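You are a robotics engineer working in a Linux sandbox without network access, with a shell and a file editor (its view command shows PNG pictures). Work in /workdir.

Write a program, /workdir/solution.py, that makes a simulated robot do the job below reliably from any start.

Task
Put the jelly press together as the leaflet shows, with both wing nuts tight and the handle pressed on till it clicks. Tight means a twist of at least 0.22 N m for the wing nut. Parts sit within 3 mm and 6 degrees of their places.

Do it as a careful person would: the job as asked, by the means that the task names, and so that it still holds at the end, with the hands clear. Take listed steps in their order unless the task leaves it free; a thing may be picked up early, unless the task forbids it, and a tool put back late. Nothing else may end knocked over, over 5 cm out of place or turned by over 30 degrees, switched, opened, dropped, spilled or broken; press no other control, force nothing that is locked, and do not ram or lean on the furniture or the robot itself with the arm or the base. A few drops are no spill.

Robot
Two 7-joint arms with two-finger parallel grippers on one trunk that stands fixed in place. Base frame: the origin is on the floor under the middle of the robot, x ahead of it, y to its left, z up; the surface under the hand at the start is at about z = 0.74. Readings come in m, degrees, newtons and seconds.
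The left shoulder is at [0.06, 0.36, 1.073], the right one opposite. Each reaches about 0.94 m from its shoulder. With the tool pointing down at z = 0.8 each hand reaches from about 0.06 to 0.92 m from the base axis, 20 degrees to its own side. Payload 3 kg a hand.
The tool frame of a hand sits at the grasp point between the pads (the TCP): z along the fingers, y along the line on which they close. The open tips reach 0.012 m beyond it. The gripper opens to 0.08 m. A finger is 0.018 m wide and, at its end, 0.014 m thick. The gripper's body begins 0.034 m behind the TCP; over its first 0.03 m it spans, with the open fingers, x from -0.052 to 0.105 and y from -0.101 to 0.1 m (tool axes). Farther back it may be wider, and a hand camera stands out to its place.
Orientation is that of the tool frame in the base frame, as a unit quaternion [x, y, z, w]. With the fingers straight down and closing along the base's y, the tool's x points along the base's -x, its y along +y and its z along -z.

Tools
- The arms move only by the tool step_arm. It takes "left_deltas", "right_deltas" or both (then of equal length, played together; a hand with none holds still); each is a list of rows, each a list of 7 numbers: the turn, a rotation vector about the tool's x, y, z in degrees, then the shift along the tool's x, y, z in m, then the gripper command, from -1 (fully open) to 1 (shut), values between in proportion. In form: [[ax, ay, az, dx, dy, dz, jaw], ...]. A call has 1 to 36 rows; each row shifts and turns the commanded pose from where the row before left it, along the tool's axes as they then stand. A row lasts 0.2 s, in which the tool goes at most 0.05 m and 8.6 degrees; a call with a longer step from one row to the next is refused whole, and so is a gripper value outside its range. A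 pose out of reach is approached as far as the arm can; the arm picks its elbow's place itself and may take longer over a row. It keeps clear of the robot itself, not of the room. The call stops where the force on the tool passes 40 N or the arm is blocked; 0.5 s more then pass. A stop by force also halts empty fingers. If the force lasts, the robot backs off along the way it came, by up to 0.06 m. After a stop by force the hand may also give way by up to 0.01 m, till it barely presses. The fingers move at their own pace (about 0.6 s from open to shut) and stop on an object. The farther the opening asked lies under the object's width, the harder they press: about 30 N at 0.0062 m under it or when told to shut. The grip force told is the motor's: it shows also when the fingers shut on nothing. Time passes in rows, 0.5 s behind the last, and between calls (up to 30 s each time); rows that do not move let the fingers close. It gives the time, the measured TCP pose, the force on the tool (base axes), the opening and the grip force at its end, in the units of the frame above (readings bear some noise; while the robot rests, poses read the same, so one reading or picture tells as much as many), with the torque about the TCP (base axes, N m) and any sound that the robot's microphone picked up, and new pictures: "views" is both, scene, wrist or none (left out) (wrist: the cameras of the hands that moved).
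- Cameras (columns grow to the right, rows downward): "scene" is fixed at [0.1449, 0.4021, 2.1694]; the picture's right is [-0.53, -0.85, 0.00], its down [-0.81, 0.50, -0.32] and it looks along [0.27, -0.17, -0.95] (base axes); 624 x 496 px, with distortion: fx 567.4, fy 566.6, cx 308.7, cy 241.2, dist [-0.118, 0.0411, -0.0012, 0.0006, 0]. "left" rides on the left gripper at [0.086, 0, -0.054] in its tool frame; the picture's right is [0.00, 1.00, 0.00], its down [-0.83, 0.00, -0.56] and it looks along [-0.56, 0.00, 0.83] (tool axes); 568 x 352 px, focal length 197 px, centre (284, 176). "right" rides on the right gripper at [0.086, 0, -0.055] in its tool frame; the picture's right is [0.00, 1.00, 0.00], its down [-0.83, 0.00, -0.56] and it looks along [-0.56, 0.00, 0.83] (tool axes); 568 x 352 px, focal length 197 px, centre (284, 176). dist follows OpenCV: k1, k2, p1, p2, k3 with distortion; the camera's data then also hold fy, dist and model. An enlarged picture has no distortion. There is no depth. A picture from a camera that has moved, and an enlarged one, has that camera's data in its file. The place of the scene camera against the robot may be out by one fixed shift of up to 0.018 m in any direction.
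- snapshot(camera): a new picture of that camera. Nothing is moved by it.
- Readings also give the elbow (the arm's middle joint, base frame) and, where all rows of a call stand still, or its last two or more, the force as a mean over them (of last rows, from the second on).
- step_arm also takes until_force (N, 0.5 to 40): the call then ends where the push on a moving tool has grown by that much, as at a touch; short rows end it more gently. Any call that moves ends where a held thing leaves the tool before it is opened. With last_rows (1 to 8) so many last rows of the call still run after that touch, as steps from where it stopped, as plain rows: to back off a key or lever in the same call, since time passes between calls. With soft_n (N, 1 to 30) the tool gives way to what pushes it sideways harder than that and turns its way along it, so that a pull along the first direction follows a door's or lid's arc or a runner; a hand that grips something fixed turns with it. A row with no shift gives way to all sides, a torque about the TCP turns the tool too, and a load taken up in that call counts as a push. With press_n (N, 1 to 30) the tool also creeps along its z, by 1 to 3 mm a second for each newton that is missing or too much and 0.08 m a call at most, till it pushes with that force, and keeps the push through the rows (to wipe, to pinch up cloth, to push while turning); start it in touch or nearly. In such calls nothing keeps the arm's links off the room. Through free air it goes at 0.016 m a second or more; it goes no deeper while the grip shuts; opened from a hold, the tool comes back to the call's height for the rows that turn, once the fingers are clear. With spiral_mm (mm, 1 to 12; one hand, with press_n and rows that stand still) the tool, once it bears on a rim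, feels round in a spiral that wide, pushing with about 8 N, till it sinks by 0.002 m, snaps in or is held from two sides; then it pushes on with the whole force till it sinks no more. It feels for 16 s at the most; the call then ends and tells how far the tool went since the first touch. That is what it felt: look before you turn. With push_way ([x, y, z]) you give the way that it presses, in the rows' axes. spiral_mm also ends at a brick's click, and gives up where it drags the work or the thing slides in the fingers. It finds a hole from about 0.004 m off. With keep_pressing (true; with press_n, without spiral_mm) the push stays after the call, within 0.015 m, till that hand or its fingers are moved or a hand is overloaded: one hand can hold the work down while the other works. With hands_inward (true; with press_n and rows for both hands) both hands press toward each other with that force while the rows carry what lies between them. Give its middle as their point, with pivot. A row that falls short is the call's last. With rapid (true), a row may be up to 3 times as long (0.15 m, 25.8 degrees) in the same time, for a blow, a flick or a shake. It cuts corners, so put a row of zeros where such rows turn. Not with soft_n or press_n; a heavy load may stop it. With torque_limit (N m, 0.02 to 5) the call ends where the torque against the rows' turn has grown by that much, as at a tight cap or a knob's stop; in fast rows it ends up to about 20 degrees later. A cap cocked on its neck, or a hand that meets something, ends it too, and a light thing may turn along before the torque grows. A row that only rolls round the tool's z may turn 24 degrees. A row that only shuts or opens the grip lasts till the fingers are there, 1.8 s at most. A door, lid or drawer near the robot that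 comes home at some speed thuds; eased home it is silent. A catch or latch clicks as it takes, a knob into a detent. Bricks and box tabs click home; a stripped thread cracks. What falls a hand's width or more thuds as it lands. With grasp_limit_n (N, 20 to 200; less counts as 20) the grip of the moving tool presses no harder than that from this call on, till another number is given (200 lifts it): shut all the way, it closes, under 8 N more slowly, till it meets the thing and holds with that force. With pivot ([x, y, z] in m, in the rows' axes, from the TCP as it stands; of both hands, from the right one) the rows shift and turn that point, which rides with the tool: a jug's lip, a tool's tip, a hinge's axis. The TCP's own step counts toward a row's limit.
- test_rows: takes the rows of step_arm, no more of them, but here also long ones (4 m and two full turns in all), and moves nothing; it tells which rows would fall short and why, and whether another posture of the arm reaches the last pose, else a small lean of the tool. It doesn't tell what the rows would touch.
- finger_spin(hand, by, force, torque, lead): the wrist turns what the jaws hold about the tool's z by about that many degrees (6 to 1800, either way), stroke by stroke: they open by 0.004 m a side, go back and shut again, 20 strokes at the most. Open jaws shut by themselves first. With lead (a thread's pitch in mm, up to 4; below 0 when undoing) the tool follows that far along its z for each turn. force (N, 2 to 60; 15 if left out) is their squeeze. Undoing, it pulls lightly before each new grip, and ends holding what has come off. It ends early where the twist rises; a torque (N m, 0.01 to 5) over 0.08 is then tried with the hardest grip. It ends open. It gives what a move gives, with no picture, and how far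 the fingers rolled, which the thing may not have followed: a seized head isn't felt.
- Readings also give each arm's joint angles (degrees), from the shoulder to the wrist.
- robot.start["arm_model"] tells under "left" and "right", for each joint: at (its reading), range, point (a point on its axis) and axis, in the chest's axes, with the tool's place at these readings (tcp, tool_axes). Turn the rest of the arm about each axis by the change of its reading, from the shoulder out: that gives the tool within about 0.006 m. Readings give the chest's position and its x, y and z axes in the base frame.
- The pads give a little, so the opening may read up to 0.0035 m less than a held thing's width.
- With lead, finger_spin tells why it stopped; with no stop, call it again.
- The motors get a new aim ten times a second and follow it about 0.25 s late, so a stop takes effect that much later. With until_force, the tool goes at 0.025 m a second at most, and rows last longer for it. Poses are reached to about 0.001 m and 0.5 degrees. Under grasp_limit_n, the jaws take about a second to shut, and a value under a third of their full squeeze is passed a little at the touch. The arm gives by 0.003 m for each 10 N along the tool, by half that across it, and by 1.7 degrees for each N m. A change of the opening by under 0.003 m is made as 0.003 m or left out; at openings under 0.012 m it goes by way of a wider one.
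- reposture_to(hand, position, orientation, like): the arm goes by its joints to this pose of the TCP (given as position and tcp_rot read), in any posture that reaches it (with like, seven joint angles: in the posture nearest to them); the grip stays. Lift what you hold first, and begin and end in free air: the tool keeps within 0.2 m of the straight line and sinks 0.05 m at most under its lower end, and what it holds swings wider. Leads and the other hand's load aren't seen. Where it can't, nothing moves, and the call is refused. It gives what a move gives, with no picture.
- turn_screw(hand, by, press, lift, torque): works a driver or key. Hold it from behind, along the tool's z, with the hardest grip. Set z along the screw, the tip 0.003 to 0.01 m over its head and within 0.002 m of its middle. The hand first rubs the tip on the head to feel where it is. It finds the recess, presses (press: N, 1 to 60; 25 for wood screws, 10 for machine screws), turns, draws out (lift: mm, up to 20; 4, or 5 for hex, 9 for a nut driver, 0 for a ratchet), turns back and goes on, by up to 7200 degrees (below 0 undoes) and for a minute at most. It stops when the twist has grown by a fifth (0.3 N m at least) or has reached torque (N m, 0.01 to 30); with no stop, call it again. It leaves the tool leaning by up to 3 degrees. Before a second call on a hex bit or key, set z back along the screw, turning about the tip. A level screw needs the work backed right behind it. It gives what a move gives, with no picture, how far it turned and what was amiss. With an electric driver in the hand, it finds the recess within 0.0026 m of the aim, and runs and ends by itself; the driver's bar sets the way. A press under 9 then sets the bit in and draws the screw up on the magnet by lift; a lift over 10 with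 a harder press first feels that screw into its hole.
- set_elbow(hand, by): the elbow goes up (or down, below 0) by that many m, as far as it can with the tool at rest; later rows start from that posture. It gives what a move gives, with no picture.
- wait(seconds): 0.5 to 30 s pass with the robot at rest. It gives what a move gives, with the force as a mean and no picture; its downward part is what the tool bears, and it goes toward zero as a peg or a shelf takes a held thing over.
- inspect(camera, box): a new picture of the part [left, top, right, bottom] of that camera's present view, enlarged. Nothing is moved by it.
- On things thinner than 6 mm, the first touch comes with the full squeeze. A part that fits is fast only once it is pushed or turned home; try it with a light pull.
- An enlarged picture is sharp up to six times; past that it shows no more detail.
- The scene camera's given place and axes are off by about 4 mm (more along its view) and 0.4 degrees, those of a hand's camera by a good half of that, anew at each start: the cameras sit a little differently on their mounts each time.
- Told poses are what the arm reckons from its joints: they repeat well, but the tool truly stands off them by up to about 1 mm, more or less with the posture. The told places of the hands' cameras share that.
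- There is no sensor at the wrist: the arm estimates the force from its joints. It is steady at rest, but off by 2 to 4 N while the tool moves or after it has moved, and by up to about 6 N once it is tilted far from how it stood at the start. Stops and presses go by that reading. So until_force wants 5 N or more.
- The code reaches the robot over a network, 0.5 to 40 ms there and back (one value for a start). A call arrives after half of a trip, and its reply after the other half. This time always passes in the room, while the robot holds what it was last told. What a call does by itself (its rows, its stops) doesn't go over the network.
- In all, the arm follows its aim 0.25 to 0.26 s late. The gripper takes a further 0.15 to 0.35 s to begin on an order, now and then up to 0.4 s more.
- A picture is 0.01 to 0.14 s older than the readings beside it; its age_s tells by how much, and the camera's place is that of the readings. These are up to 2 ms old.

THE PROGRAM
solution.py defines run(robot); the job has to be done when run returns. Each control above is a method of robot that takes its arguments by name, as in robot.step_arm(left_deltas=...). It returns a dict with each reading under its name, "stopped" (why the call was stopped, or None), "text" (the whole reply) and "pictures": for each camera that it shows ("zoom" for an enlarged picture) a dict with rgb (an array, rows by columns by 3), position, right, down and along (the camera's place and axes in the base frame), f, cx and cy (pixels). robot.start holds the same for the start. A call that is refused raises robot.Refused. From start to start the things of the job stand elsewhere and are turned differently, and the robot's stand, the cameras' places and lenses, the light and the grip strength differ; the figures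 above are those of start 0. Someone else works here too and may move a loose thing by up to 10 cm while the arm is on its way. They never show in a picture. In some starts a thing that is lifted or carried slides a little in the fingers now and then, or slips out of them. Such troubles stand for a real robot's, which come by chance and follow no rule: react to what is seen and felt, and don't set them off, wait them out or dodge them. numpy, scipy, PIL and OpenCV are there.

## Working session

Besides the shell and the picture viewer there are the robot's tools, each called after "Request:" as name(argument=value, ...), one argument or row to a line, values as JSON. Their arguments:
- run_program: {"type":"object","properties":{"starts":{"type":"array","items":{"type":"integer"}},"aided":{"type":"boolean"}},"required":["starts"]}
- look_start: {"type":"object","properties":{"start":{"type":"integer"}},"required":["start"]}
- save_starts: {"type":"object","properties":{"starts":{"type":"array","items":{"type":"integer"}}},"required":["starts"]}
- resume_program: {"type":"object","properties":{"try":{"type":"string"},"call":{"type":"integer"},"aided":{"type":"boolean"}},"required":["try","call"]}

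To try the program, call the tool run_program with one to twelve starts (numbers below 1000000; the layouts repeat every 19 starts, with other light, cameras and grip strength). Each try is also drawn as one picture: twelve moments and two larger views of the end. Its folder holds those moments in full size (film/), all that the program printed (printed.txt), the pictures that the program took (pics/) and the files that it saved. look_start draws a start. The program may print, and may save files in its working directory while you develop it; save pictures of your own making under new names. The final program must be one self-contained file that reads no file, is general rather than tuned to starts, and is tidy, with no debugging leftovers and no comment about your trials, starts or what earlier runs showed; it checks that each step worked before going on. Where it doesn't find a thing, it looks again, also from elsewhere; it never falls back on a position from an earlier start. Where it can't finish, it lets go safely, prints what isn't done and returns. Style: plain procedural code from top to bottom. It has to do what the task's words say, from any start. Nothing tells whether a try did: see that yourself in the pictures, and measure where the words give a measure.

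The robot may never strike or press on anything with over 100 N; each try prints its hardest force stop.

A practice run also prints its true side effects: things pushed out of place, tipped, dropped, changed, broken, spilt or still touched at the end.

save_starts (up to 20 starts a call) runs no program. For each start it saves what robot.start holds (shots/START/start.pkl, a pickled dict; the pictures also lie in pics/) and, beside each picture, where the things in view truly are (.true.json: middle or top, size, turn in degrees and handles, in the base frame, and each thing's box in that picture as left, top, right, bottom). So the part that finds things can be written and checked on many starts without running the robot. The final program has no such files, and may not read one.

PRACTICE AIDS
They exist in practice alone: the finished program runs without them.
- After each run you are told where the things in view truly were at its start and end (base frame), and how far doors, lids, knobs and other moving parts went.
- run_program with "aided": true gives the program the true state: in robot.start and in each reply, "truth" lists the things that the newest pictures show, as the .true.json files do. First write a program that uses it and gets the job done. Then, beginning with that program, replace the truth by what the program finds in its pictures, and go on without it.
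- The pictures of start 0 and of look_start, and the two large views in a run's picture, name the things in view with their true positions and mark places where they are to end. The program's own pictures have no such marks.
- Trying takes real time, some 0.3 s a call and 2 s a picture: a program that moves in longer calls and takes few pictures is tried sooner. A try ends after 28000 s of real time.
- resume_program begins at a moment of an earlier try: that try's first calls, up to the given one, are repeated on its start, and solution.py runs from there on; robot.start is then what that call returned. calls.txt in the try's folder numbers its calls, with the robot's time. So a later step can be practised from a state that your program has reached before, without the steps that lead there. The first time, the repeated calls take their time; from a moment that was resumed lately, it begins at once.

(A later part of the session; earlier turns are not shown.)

View /workdir/tmp/sheet0.png

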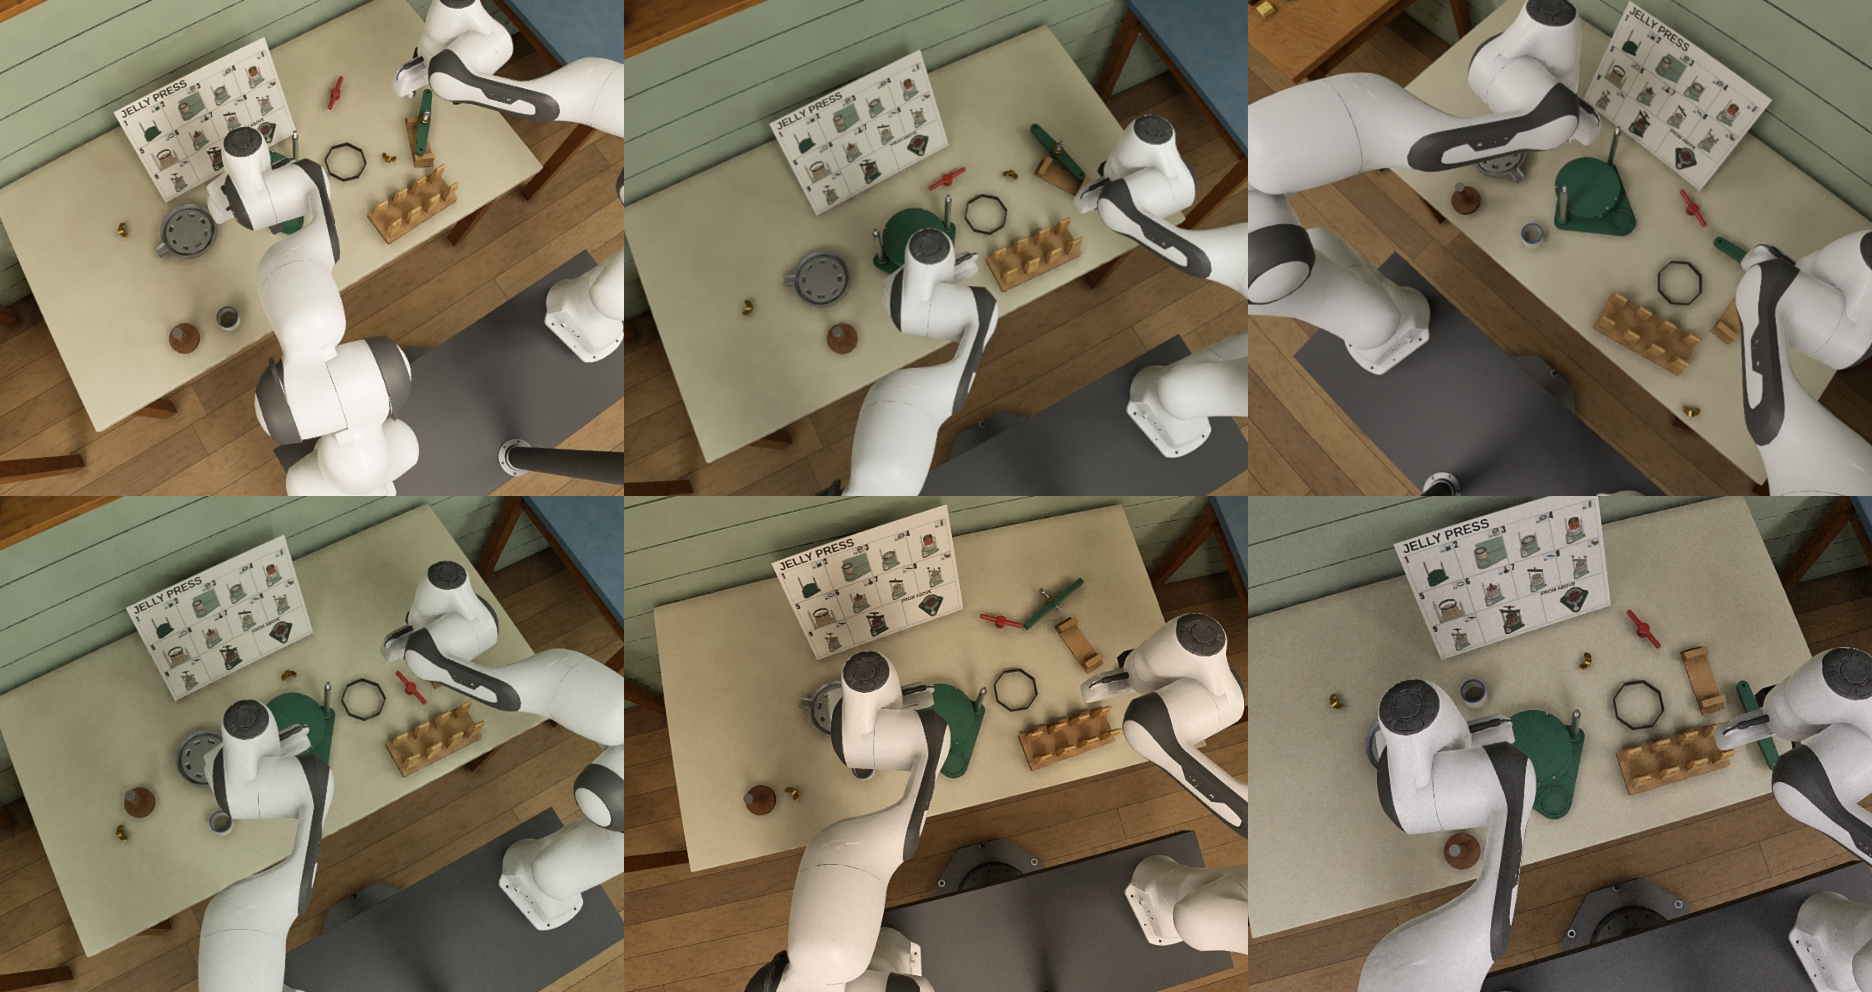

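```bash
cd /workdir; mkdir -p dev; cat > dev/explib.py <<'E'
import math, pickle, json
import numpy as np, cv2
from scipy.spatial.transform import Rotation as Rot
from PIL import Image
S={}
def upd(r):
    for k,v in r.items():
        if k!='pictures': S[k]=v
    return r
def pose(h):
    return np.array(S[h+'_position']), Rot.from_quat(S[h+'_tcp_rot']).as_matrix()
def down(yaw=0, pitch=0, roll=0):
    R0=np.diag([-1.,1.,-1.])
    return Rot.from_euler('z',yaw,degrees=True).as_matrix()@R0@Rot.from_euler('yx',[pitch,roll],degrees=True).as_matrix()
def rows_to(p0,R0,p1,R1,jaw,step=0.045,ang=8.0):
    rv=Rot.from_matrix(R0.T@R1).as_rotvec()
    n=max(1,int(math.ceil(np.linalg.norm(p1-p0)/step)),int(math.ceil(np.degrees(np.linalg.norm(rv))/ang)))
    rows=[];R=R0
    for i in range(n):
        d=R.T@((p1-p0)/n)
        rows.append([*np.degrees(rv/n),*d,jaw])
        R=R@Rot.from_rotvec(rv/n).as_matrix()
    return [[float(x) for x in r] for r in rows]
def move(robot,h,p,R,jaw=-1,step=0.045,**kw):
    p0,R0=pose(h)
    rows=rows_to(p0,R0,np.array(p,float),R,jaw,step)
    for i in range(0,len(rows),36):
        r=upd(robot.step_arm(**{h+'_deltas':rows[i:i+36]},views='none',**kw))
        if r['stopped']: print('stopped',r['stopped']);break
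    p2,R2=pose(h)
    print(h,'at',p2,'err',np.round((p2-p)*1000,1),round(np.degrees(np.linalg.norm(Rot.from_matrix(R2.T@R).as_rotvec())),2),S[h+'_joint angles'])
    return r
def save(name,pic):
    Image.fromarray(pic['rgb']).save(name+'.png')
    pickle.dump(pic,open(name+'.pkl','wb'))
E
cat dev/explib.py > solution.py; cat >> solution.py <<'E'
def run(robot):
    upd(robot.start)
    print(robot.start.get('truth'))
    move(robot,'left',[0.35,0.65,1.15],down(0))
    move(robot,'right',[0.35,-0.6,1.15],down(0))
    r=robot.snapshot(camera='scene'); print(r.keys(), r['text'], r.get('truth')); save('scene',r['pictures']['scene'])
    r=robot.inspect(camera='scene',box=[105,30,305,205]); print({k:(v if k!='rgb' else v.shape) for k,v in r['pictures']['zoom'].items()}); save('leaf_scene',r['pictures']['zoom'])
    move(robot,'left',[0.62,0.25,1.15],down(0))
    move(robot,'left',[0.78,0.2,1.08],down(0))
    r=robot.snapshot(camera='left'); save('l0',r['pictures']['left'])
    move(robot,'left',[0.74,0.2,1.05],down(0,-20))
    r=robot.snapshot(camera='left'); save('l1',r['pictures']['left'])
    r=robot.inspect(camera='left',box=[142,88,426,264]); print({k:(v if k!='rgb' else v.shape) for k,v in r['pictures']['zoom'].items()}); save('l1z',r['pictures']['zoom'])
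E
```

```text
(no output)
```

Request:
run_program(
  starts=[0],
  aided=true,
)

```text
start 0: the program ran to its end; ended at 14 s after 10 calls; force stops 0; side effects: none; picture: runs/003_start0/film.png
truly, at the start (base frame, m): press base middle [0.729, 0.16, 0.852], turned -89.0 degrees; juice cup middle [0.495, 0.428, 0.763], turned 120.0 degrees; juice pan middle [0.759, 0.42, 0.752], turned -174.0 degrees; oak stave middle [0.475, -0.057, 0.794], turned 2.0 degrees; oak stave middle [0.478, -0.119, 0.794], turned 2.0 degrees; oak stave middle [0.48, -0.181, 0.794], turned 2.0 degrees; oak stave middle [0.482, -0.243, 0.794], turned 2.0 degrees; oak stave middle [0.535, -0.055, 0.794], turned 2.0 degrees; oak stave middle [0.538, -0.117, 0.794], turned 2.0 degrees; oak stave middle [0.54, -0.179, 0.794], turned 2.0 degrees; oak stave middle [0.542, -0.241, 0.794], turned 2.0 degrees; basket hoop middle [0.72, -0.066, 0.748], turned -105.0 degrees; press ram middle [0.511, 0.549, 0.788], turned 83.0 degrees; cross beam middle [0.7, -0.316, 0.793], turned -41.0 degrees; wing nut middle [0.859, 0.561, 0.749], turned -10.0 degrees; wing nut middle [0.667, -0.177, 0.749], turned 37.0 degrees
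truly, at the end (base frame, m): press base middle [0.729, 0.16, 0.852], turned -89.0 degrees; juice cup middle [0.495, 0.428, 0.763], turned 120.0 degrees; juice pan middle [0.759, 0.42, 0.752], turned -174.0 degrees; oak stave middle [0.475, -0.057, 0.794], turned 2.0 degrees; oak stave middle [0.478, -0.119, 0.794], turned 2.0 degrees; oak stave middle [0.48, -0.181, 0.794], turned 2.0 degrees; oak stave middle [0.482, -0.243, 0.794], turned 2.0 degrees; oak stave middle [0.535, -0.055, 0.794], turned 2.0 degrees; oak stave middle [0.538, -0.117, 0.794], turned 2.0 degrees; oak stave middle [0.54, -0.179, 0.794], turned 2.0 degrees; oak stave middle [0.542, -0.241, 0.794], turned 2.0 degrees; basket hoop middle [0.72, -0.066, 0.748], turned -105.0 degrees; press ram middle [0.511, 0.549, 0.788], turned 83.0 degrees; cross beam middle [0.7, -0.316, 0.793], turned -41.0 degrees; wing nut middle [0.859, 0.561, 0.749], turned -10.0 degrees; wing nut middle [0.667, -0.177, 0.749], turned 37.0 degrees
name': 'oak stave', 'centre': [0.478, -0.119, 0.794], 'size': [0.014, 0.029, 0.095], 'yaw': 2.0, 'tilt': 0, 'foot_top_z': [0.747, 0.842]}, {'name': 'oak stave', 'centre': [0.48, -0.181, 0.794], 'size': [0.014, 0.029, 0.095], 'yaw': 2.0, 'tilt': 0, 'foot_top_z': [0.747, 0.842]}, {'name': 'oak stave', 'centre': [0.482, -0.243, 0.794], 'size': [0.014, 0.029, 0.095], 'yaw': 2.0, 'tilt': 0, 'foot_top_z': [0.747, 0.842]}, {'name': 'oak stave', 'centre': [0.535, -0.055, 0.794], 'size': [0.014, 0.029, 0.095], 'yaw': 2.0, 'tilt': 0, 'foot_top_z': [0.747, 0.842]}, {'name': 'oak stave', 'centre': [0.538, -0.117, 0.794], 'size': [0.014, 0.029, 0.095], 'yaw': 2.0, 'tilt': 0, 'foot_top_z': [0.747, 0.842]}, {'name': 'oak stave', 'centre': [0.54, -0.179, 0.794], 'size': [0.014, 0.029, 0.095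], 'yaw': 2.0, 'tilt': 0, 'foot_top_z': [0.747, 0.842]}, {'name': 'oak stave', 'centre': [0.542, -0.241, 0.794], 'size': [0.014, 0.029, 0.095], 'yaw': 2.0, 'tilt': 0, 'foot_top_z': [0.747, 0.842]}, {'name': 'basket hoop', 'centre': [0.72, -0.066, 0.748], 'size': [0.109, 0.109, 0.016], 'yaw': -105.0, 'tilt': 0, 'foot_top_z': [0.74, 0.756]}, {'name': 'press ram', 'centre': [0.511, 0.549, 0.788], 'size': [0.078, 0.078, 0.096], 'yaw': 83.0, 'tilt': 0, 'foot_top_z': [0.74, 0.836]}, {'name': 'cross beam', 'centre': [0.7, -0.316, 0.793], 'size': [0.216, 0.034, 0.083], 'yaw': -41.0, 'tilt': 0, 'foot_top_z': [0.752, 0.835]}, {'name': 'wing nut', 'centre': [0.859, 0.561, 0.749], 'size': [0.042, 0.018, 0.022], 'yaw': -10.0, 'tilt': 90, 'foot_top_z': [0.74, 0.758]}, {'name': 'wing nut', 'centre': [0.667, -0.177, 0.749], 'size': [0.042, 0.018, 0.022], 'yaw': 37.0, 'tilt': 90, 'foot_top_z': [0.74, 0.758]}]
{'position': array([0.1449, 0.4021, 2.1694]), 'right': array([-0.5253, -0.8509,  0.    ]), 'down': array([-0.8063,  0.4978, -0.3197]), 'along': array([ 0.272 , -0.1679, -0.9475]), 'f': 1552.4, 'cx': 604.2, 'cy': 595.8, 'age_s': 0.031, 'rgb': (497, 624, 3)}
left at [0.6195 0.2529 1.1511] err [-0.5  2.9  1.1] 0.16 [3.4, 1.3, 7.6, 105.0, -0.3, 73.6, 10.9]
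left at [0.7796 0.1995 1.081 ] err [-0.4 -0.5  1. ] 0.46 [7.8, 37.6, 7.5, 62.7, -4.6, 80.0, 15.0]
left at [0.7412 0.1997 1.0495] err [ 1.2 -0.3 -0.5] 0.23 [8.2, 18.5, 6.2, 103.2, -10.0, 39.3, 20.5]
{'position': array([0.6414, 0.2007, 1.0708]), 'right': array([ 6.0e-04,  1.0e+00, -4.3e-03]), 'down': array([0.5854, 0.0031, 0.8108]), 'along': array([ 0.8108, -0.003 , -0.5854]), 'f': 394.4, 'cx': 284.0, 'cy': 176.0, 'age_s': 0.054, 'rgb': (352, 568, 3)}
```

```bash
cd /workdir; ls -R runs/003_start0 | head -50; cat runs/003_start0/calls.txt | cut -c1-200; cut -c1-300 runs/003_start0/printed.txt
```

```text
runs/003_start0:
calls.txt
film
film.png
l0.pkl
l0.png
l1.pkl
l1.png
l1z.pkl
l1z.png
leaf_scene.pkl
leaf_scene.png
pics
printed.txt
scene.pkl
scene.png
solution.py

runs/003_start0/film:
00_0s.png
01_0s.png
02_7s.png
03_7s.png
04_7s.png
05_7s.png
06_7s.png
07_12s.png
08_12s.png
09_12s.png
10_14s.png
11_14s.png

runs/003_start0/pics:
000_left.json
000_left.png
000_right.json
000_right.png
000_scene.json
000_scene.png
004_scene.json
004_scene.png
005_zoom.json
005_zoom.png
009_left.json
009_left.png
011_left.json
011_left.png
012_zoom.json
012_zoom.png
1 3.7 s step_arm
2 6.6 s step_arm
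3 6.6 s snapshot
4 6.8 s inspect
5 10.4 s step_arm
6 11.9 s step_arm
7 12.0 s snapshot
8 14.0 s step_arm
9 14.0 s snapshot
10 14.1 s inspect
[{'name': 'press base', 'centre': [0.729, 0.16, 0.852], 'size': [0.24, 0.239, 0.224], 'yaw': -89.0, 'tilt': 0, 'foot_top_z': [0.74, 0.964]}, {'name': 'juice cup', 'centre': [0.495, 0.428, 0.763], 'size': [0.054, 0.054, 0.046], 'yaw': 120.0, 'tilt': 0, 'foot_top_z': [0.74, 0.786]}, {'name': 'juice pa
left at [0.3514 0.6495 1.1497] err [ 1.4 -0.5 -0.3] 0.16 [-16.6, -29.5, -23.7, 133.7, -11.9, 74.0, -34.2]
right at [ 0.3496 -0.6002  1.1502] err [-0.4 -0.2  0.2] 0.11 [-13.4, -35.9, -21.3, 138.6, -12.6, 75.7, -27.8]
dict_keys(['stopped', 'text', 'taken', 'truth', 'pictures']) taken [{'name': 'press base', 'centre': [0.729, 0.16, 0.852], 'size': [0.24, 0.239, 0.224], 'yaw': -89.0, 'tilt': 0, 'foot_top_z': [0.74, 0.964]}, {'name': 'juice cup', 'centre': [0.495, 0.428, 0.763], 'size': [0.054, 0.054, 0.046], 'yaw':
{'position': array([0.1449, 0.4021, 2.1694]), 'right': array([-0.5253, -0.8509,  0.    ]), 'down': array([-0.8063,  0.4978, -0.3197]), 'along': array([ 0.272 , -0.1679, -0.9475]), 'f': 1552.4, 'cx': 604.2, 'cy': 595.8, 'age_s': 0.031, 'rgb': (497, 624, 3)}
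left at [0.6195 0.2529 1.1511] err [-0.5  2.9  1.1] 0.16 [3.4, 1.3, 7.6, 105.0, -0.3, 73.6, 10.9]
left at [0.7796 0.1995 1.081 ] err [-0.4 -0.5  1. ] 0.46 [7.8, 37.6, 7.5, 62.7, -4.6, 80.0, 15.0]
left at [0.7412 0.1997 1.0495] err [ 1.2 -0.3 -0.5] 0.23 [8.2, 18.5, 6.2, 103.2, -10.0, 39.3, 20.5]
{'position': array([0.6414, 0.2007, 1.0708]), 'right': array([ 6.0e-04,  1.0e+00, -4.3e-03]), 'down': array([0.5854, 0.0031, 0.8108]), 'along': array([ 0.8108, -0.003 , -0.5854]), 'f': 394.4, 'cx': 284.0, 'cy': 176.0, 'age_s': 0.054, 'rgb': (352, 568, 3)}
```

View /workdir/runs/003_start0/film.png

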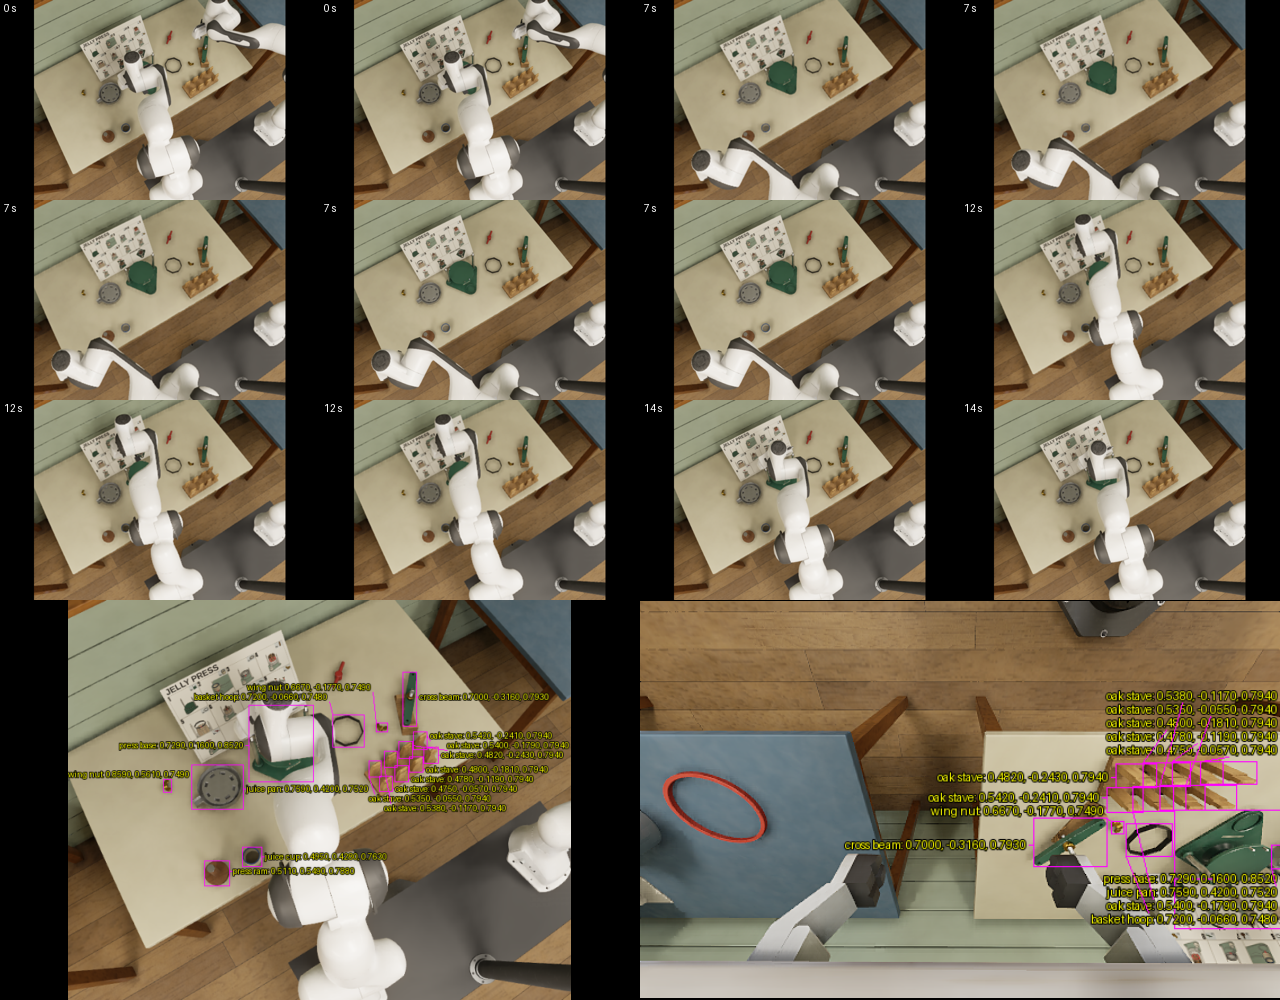

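View /workdir/runs/003_start0/l1z.png

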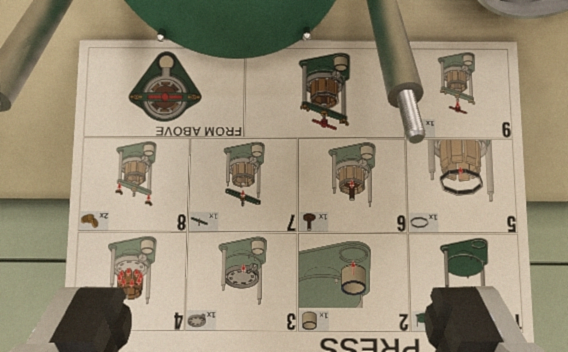

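View /workdir/runs/003_start0/leaf_scene.png

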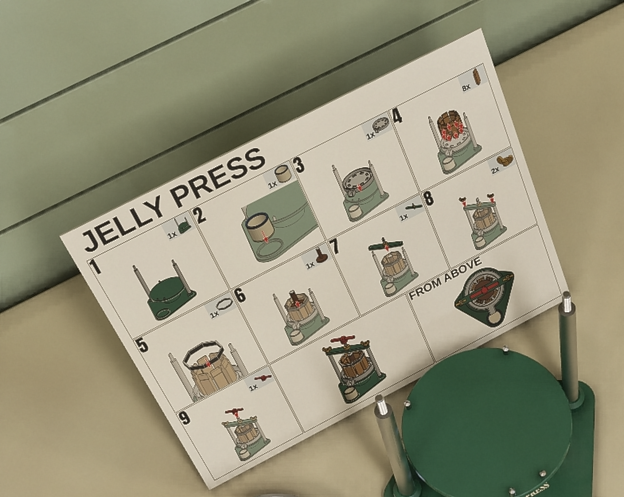

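```bash
cd /workdir; cat >> dev/explib.py <<'E'
CAM_P=np.array([0.086,0,-0.0545]); 
CAM_AX=np.array([[0,1,0],[-0.8274,0,-0.5617],[-0.5617,0,0.8274]]).T
def cam_pose(h):
    p,R=pose(h); return p+R@CAM_P, R@CAM_AX
def look_pose(target,dist,yaw,elev):
    """tool pose whose camera looks at target from dist; yaw = heading of view, elev = angle below the horizon"""
    R=down(yaw,-(55.83-elev))
    along=R@CAM_AX[:,2]
    return np.array(target)-along*dist-R@CAM_P, R
def zoom(robot,h,target,size,name):
    c,A=cam_pose(h)
    q=A.T@(np.array(target)-c); u=284+197.2*q[0]/q[2]; v=176+197.2*q[1]/q[2]
    hh=max(29.4,197.2*size/2/q[2]); hw=hh*568/352
    u=min(max(u,hw),568-hw); v=min(max(v,hh),352-hh)
    r=robot.inspect(camera=h,box=[float(u-hw),float(v-hh),float(u+hw),float(v+hh)])
    save(name,r['pictures']['zoom'])
    return r['pictures']['zoom']
E
cat dev/explib.py > solution.py; cat >> solution.py <<'E'
def run(robot):
    upd(robot.start)
    move(robot,'left',[0.74,0.2,1.05],down(0,-20))
    k=0
    for row,(v0,v1) in enumerate([(232,332),(137,232),(40,137)]):
        for col,(u0,u1) in enumerate([(408,528),(298,410),(186,298),(74,188)]):
            uc=142+(u0+u1)/4; vc=88+(v0+v1)/4
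            r=robot.inspect(camera='left',box=[uc-47,vc-29.2,uc+47,vc+29.2]); save(f'panel{k:02d}',r['pictures']['zoom']); k+=1
E
```

```text
(no output)
```

Request:
run_program(
  starts=[0],
)

```text
start 0: the program ran to its end; ended at 3 s after 13 calls; force stops 0; side effects: none; picture: runs/004_start0/film.png
truly, at the start (base frame, m): press base middle [0.729, 0.16, 0.852], turned -89.0 degrees; juice cup middle [0.495, 0.428, 0.763], turned 120.0 degrees; juice pan middle [0.759, 0.42, 0.752], turned -174.0 degrees; oak stave middle [0.475, -0.057, 0.794], turned 2.0 degrees; oak stave middle [0.478, -0.119, 0.794], turned 2.0 degrees; oak stave middle [0.48, -0.181, 0.794], turned 2.0 degrees; oak stave middle [0.482, -0.243, 0.794], turned 2.0 degrees; oak stave middle [0.535, -0.055, 0.794], turned 2.0 degrees; oak stave middle [0.538, -0.117, 0.794], turned 2.0 degrees; oak stave middle [0.54, -0.179, 0.794], turned 2.0 degrees; oak stave middle [0.542, -0.241, 0.794], turned 2.0 degrees; basket hoop middle [0.72, -0.066, 0.748], turned -105.0 degrees; press ram middle [0.511, 0.549, 0.788], turned 83.0 degrees; cross beam middle [0.7, -0.316, 0.793], turned -41.0 degrees; wing nut middle [0.859, 0.561, 0.749], turned -10.0 degrees; wing nut middle [0.667, -0.177, 0.749], turned 37.0 degrees
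truly, at the end (base frame, m): press base middle [0.729, 0.16, 0.852], turned -89.0 degrees; juice cup middle [0.495, 0.428, 0.763], turned 120.0 degrees; juice pan middle [0.759, 0.42, 0.752], turned -174.0 degrees; oak stave middle [0.475, -0.057, 0.794], turned 2.0 degrees; oak stave middle [0.478, -0.119, 0.794], turned 2.0 degrees; oak stave middle [0.48, -0.181, 0.794], turned 2.0 degrees; oak stave middle [0.482, -0.243, 0.794], turned 2.0 degrees; oak stave middle [0.535, -0.055, 0.794], turned 2.0 degrees; oak stave middle [0.538, -0.117, 0.794], turned 2.0 degrees; oak stave middle [0.54, -0.179, 0.794], turned 2.0 degrees; oak stave middle [0.542, -0.241, 0.794], turned 2.0 degrees; basket hoop middle [0.72, -0.066, 0.748], turned -105.0 degrees; press ram middle [0.511, 0.549, 0.788], turned 83.0 degrees; cross beam middle [0.7, -0.316, 0.793], turned -41.0 degrees; wing nut middle [0.859, 0.561, 0.749], turned -10.0 degrees; wing nut middle [0.667, -0.177, 0.749], turned 37.0 degrees
left at [0.7398 0.2001 1.0502] err [-0.2  0.1  0.2] 0.43 [9.7, 18.4, 4.6, 103.1, -9.6, 39.9, 20.3]
```

```bash
cd /workdir; cat > dev/sheet.py <<'E'
import sys, numpy as np
from PIL import Image, ImageDraw
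import os
def sheet(files,out,cols=3,rot=0,scale=1.0):
    ims=[Image.open(f).convert('RGB').rotate(rot) for f in files]
    if scale!=1: ims=[i.resize((int(i.width*scale),int(i.height*scale)),Image.LANCZOS) for i in ims]
    w=max(i.width for i in ims);h=max(i.height for i in ims)
    rows=(len(ims)+cols-1)//cols
    S=Image.new('RGB',(w*cols,h*rows))
    d=ImageDraw.Draw(S)
    for k,i in enumerate(ims):
        S.paste(i,((k%cols)*w,(k//cols)*h)); d.text(((k%cols)*w+3,(k//cols)*h+3),os.path.basename(files[k])[:-4],fill=(255,0,255))
    S.save(out)
if __name__=='__main__':
    import argparse
    a=argparse.ArgumentParser();a.add_argument('files',nargs='+');a.add_argument('-o',default='tmp/s.png');a.add_argument('-c',type=int,default=3);a.add_argument('-r',type=int,default=0);a.add_argument('-s',type=float,default=1)
    a=a.parse_args();sheet(a.files,a.o,a.c,a.r,a.s)
E
python3 dev/sheet.py runs/004_start0/panel*.png -r 180
```

```text
(no output)
```

View /workdir/tmp/s.png

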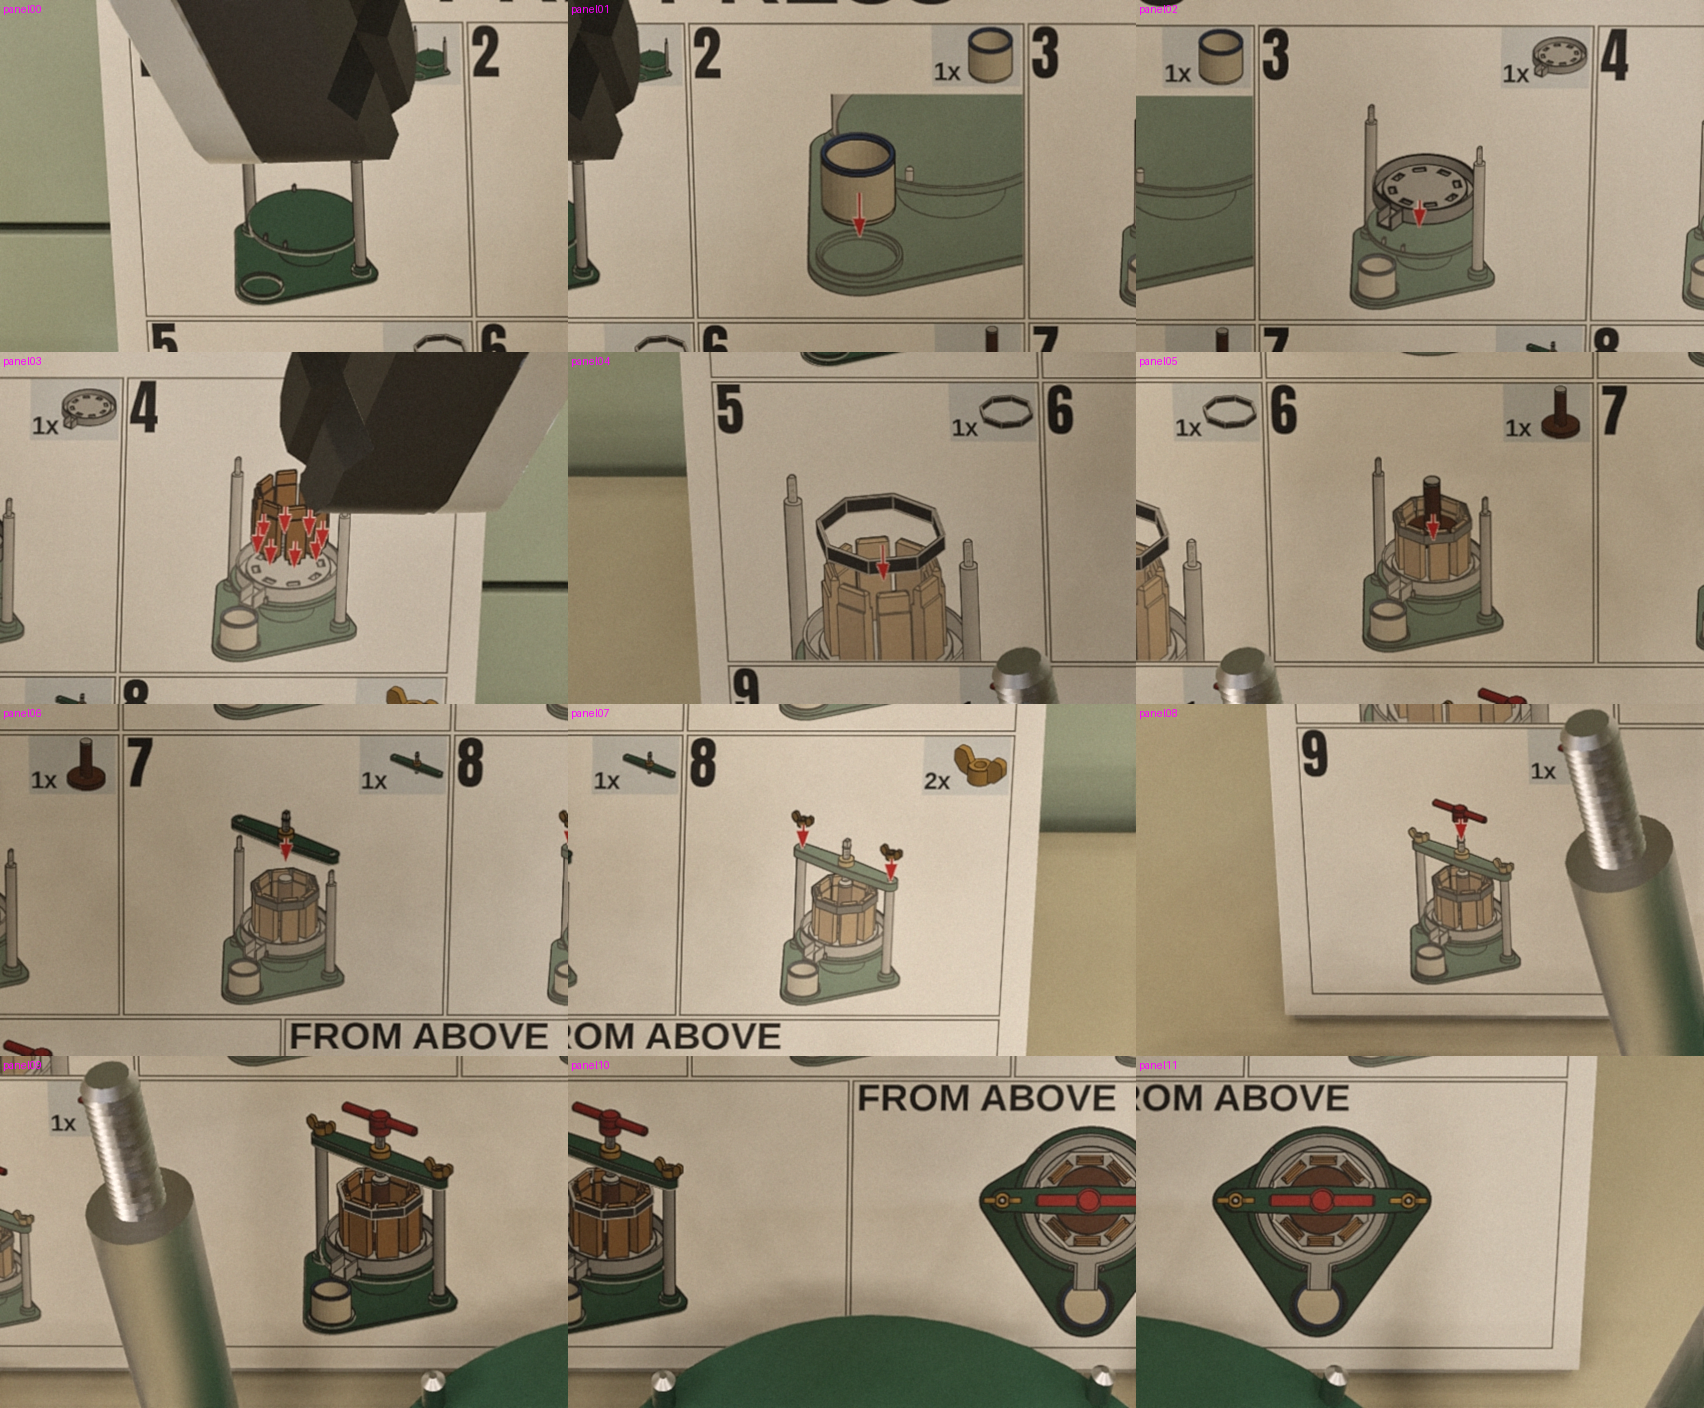

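```bash
cd /workdir; cat dev/explib.py > solution.py; cat >> solution.py <<'E'
def view(robot,h,target,dist,yaw,elev,size,name):
    p,R=look_pose(target,dist,yaw,elev)
    p0,R0=pose(h)
    zs=max(p[2],1.08)
    if p0[2]<zs-0.01 and np.linalg.norm(p0[:2]-p[:2])>0.03: move(robot,h,[p0[0],p0[1],zs],R0)
    move(robot,h,[p[0],p[1],zs],R)
    if p[2]<zs-1e-3: move(robot,h,p,R)
    return zoom(robot,h,target,size,name)
def run(robot):
    upd(robot.start)
    move(robot,'left',[0.5,0.45,1.15],down(0))
    # right-hand parts
    view(robot,'right',[0.535,-0.18,0.795],0.25,0,56,0.13,'st_a')
    view(robot,'right',[0.535,-0.18,0.795],0.3,0,90,0.13,'st_b')
    zoom(robot,'right',[0.51,-0.15,0.76],0.18,'st_b2')
    view(robot,'right',[0.542,-0.241,0.795],0.25,90,40,0.13,'st_c')
    view(robot,'right',[0.7,-0.316,0.79],0.25,49,45,0.14,'bm_a')
    zoom(robot,'right',[0.7,-0.316,0.81],0.05,'bm_a2')
    view(robot,'right',[0.7,-0.316,0.79],0.3,49,90,0.14,'bm_b')
    zoom(robot,'right',[0.7,-0.316,0.83],0.05,'bm_b2')
    view(robot,'right',[0.667,-0.177,0.749],0.25,0,90,0.04,'nut_a')
    view(robot,'right',[0.667,-0.177,0.749],0.25,60,60,0.04,'nut_b')
    view(robot,'right',[0.72,-0.066,0.748],0.25,0,90,0.13,'hoop_a')
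    view(robot,'right',[0.72,-0.066,0.748],0.25,0,60,0.12,'hoop_b')
    view(robot,'right',[0.88,-0.14,0.75],0.25,0,56,0.1,'hd_a')
    move(robot,'right',[0.5,-0.45,1.15],down(0))
    view(robot,'left',[0.759,0.42,0.752],0.28,0,90,0.17,'pan_a')
    view(robot,'left',[0.759,0.42,0.752],0.25,0,56,0.14,'pan_b')
    view(robot,'left',[0.759,0.42,0.752],0.25,-60,45,0.14,'pan_c')
    view(robot,'left',[0.859,0.561,0.749],0.2,0,56,0.04,'nut_c')
    view(robot,'left',[0.511,0.549,0.788],0.25,0,50,0.13,'ram_a')
    view(robot,'left',[0.495,0.428,0.763],0.25,0,50,0.08,'cup_a')
    view(robot,'left',[0.72,0.16,0.8],0.4,0,90,0.28,'base_a')
    view(robot,'left',[0.72,0.16,0.83],0.35,0,40,0.28,'base_b')
E
```

```text
(no output)
```

Request:
run_program(
  starts=[0],
  aided=true,
)

```text
start 0: the program ran to its end; ended at 81 s after 71 calls; force stops 0; side effects: none; picture: runs/005_start0/film.png
truly, at the start (base frame, m): press base middle [0.729, 0.16, 0.852], turned -89.0 degrees; juice cup middle [0.495, 0.428, 0.763], turned 120.0 degrees; juice pan middle [0.759, 0.42, 0.752], turned -174.0 degrees; oak stave middle [0.475, -0.057, 0.794], turned 2.0 degrees; oak stave middle [0.478, -0.119, 0.794], turned 2.0 degrees; oak stave middle [0.48, -0.181, 0.794], turned 2.0 degrees; oak stave middle [0.482, -0.243, 0.794], turned 2.0 degrees; oak stave middle [0.535, -0.055, 0.794], turned 2.0 degrees; oak stave middle [0.538, -0.117, 0.794], turned 2.0 degrees; oak stave middle [0.54, -0.179, 0.794], turned 2.0 degrees; oak stave middle [0.542, -0.241, 0.794], turned 2.0 degrees; basket hoop middle [0.72, -0.066, 0.748], turned -105.0 degrees; press ram middle [0.511, 0.549, 0.788], turned 83.0 degrees; cross beam middle [0.7, -0.316, 0.793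], turned -41.0 degrees; wing nut middle [0.859, 0.561, 0.749], turned -10.0 degrees; wing nut middle [0.667, -0.177, 0.749], turned 37.0 degrees
truly, at the end (base frame, m): press base middle [0.729, 0.16, 0.852], turned -89.0 degrees; juice cup middle [0.495, 0.428, 0.763], turned 120.0 degrees; juice pan middle [0.759, 0.42, 0.752], turned -174.0 degrees; oak stave middle [0.475, -0.057, 0.794], turned 2.0 degrees; oak stave middle [0.478, -0.119, 0.794], turned 2.0 degrees; oak stave middle [0.48, -0.181, 0.794], turned 2.0 degrees; oak stave middle [0.482, -0.243, 0.794], turned 2.0 degrees; oak stave middle [0.535, -0.055, 0.794], turned 2.0 degrees; oak stave middle [0.538, -0.117, 0.794], turned 2.0 degrees; oak stave middle [0.54, -0.179, 0.794], turned 2.0 degrees; oak stave middle [0.542, -0.241, 0.794], turned 2.0 degrees; basket hoop middle [0.72, -0.066, 0.748], turned -105.0 degrees; press ram middle [0.511, 0.549, 0.788], turned 83.0 degrees; cross beam middle [0.7, -0.316, 0.793], turned -41.0 degrees; wing nut middle [0.859, 0.561, 0.749], turned -10.0 degrees; wing nut middle [0.667, -0.177, 0.749], turned 37.0 degrees
0.23 [15.7, 36.6, 11.3, 90.6, -5.9, 57.0, 28.5]
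right at [ 0.6769 -0.0651  1.0795] err [-1.3  0.9 -0.5] 0.36 [15.9, 27.5, 12.1, 78.7, -4.1, 78.0, 27.9]
right at [ 0.7943 -0.124   1.0795] err [-31.7  16.   -0.5] 0.79 [15.4, 58.2, 8.4, 26.6, -6.9, 96.3, 19.0]
right at [ 0.8254 -0.1401  0.904 ] err [-0.6 -0.1  1.5] 0.45 [13.3, 62.0, 5.7, 45.8, -5.2, 72.3, 17.9]
right at [ 0.5017 -0.4507  1.1504] err [ 1.7 -0.7  0.4] 0.43 [-7.3, -19.4, -3.9, 127.5, -1.3, 72.1, -10.9]
left at [0.7224 0.4283 1.0982] err [-77.1   8.3  18.2] 8.88 [-3.8, 53.4, -3.9, 29.8, 0.4, 122.0, -6.7]
left at [0.7243 0.4274 1.0879] err [-75.2   7.4 149.3] 8.41 [-4.0, 55.9, -3.3, 26.9, 0.2, 123.0, -6.5]
left at [0.7059 0.4207 1.0789] err [ 0.9  0.7 -1.1] 0.17 [-7.8, 17.5, 2.9, 93.9, -1.0, 68.8, -4.6]
left at [0.7041 0.4199 0.9057] err [-0.9 -0.1  1.2] 0.13 [-7.4, 28.2, 2.3, 104.6, -1.6, 47.4, -4.3]
left at [0.704  0.4199 1.08  ] err [-0.1  0.   0. ] 0.11 [-7.4, 17.0, 2.4, 94.5, -0.9, 68.6, -4.7]
left at [0.7185 0.4911 1.0793] err [ 0.5  0.  -0.7] 0.51 [-21.0, 20.1, 8.3, 91.6, 8.6, 65.8, -77.0]
left at [0.7175 0.4913 0.8914] err [-0.5  0.2 -0. ] 0.27 [-20.6, 32.2, 8.3, 101.7, 9.1, 43.6, -80.1]
left at [0.7172 0.4904 1.079 ] err [-0.3 -0.9 -1. ] 0.4 [-20.9, 19.7, 8.3, 91.9, 8.2, 65.8, -76.1]
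left at [0.8152 0.5503 1.0801] err [-17.8 -10.7   0.1] 9.03 [-14.2, 59.4, -1.2, 24.5, 2.5, 95.1, -23.4]
left at [0.8328 0.5623 0.8609] err [-0.2  1.3  0.8] 0.31 [-13.5, 66.5, -2.7, 43.6, 2.4, 70.2, -15.1]
left at [0.8303 0.561  0.992 ] err [ -2.5  -1.3 -88. ] 0.36 [-13.8, 65.3, -2.7, 26.6, 2.3, 88.0, -14.8]
left at [0.4408 0.5499 1.081 ] err [-0.6  0.9  1. ] 0.16 [-20.0, -24.7, -7.0, 143.8, -0.2, 55.5, -26.3]
left at [0.4409 0.5494 0.9343] err [-0.5  0.4  0.3] 0.19 [-18.4, -9.4, -8.8, 154.0, 2.1, 30.2, -28.9]
left at [0.4406 0.5492 1.0792] err [-0.3 -0.2 -0.8] 0.2 [-19.2, -24.8, -7.5, 144.1, -0.9, 55.3, -25.8]
left at [0.4255 0.4287 1.0796] err [ 0.1  0.7 -0.4] 0.42 [-14.8, -35.3, 3.5, 152.3, 3.6, 57.5, -13.9]
left at [0.4257 0.4271 0.9104] err [ 0.3 -0.9  1.4] 0.48 [-13.4, -14.4, 3.3, 164.4, 5.4, 24.6, -14.9]
left at [0.4246 0.4263 1.1059] err [-1.1 -0.8 -0.7] 0.16 [-13.5, -36.9, 2.3, 149.6, 3.3, 61.7, -12.9]
left at [0.7008 0.2068 1.1051] err [-59.7  46.8  -1.5] 6.99 [6.2, 53.0, 15.3, 30.7, -4.4, 123.4, 17.0]
left at [0.549  0.1609 1.0798] err [-0.5  0.9 -0.2] 0.38 [2.2, -11.1, 20.7, 133.6, -3.4, 42.1, 25.0]
left at [0.5495 0.1601 1.0258] err [ 0.   0.1 -0.2] 0.22 [1.4, -6.4, 21.7, 137.4, -7.2, 34.2, 28.9]
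```

```bash
cd /workdir/runs/005_start0; python3 ../../dev/sheet.py st_*.png bm_*.png nut_*.png hd_a.png -o ../../tmp/s.png;  python3 ../../dev/sheet.py hoop*.png pan_*.png ram*.png cup*.png base*.png -o ../../tmp/s2.png
```

```text
(no output)
```

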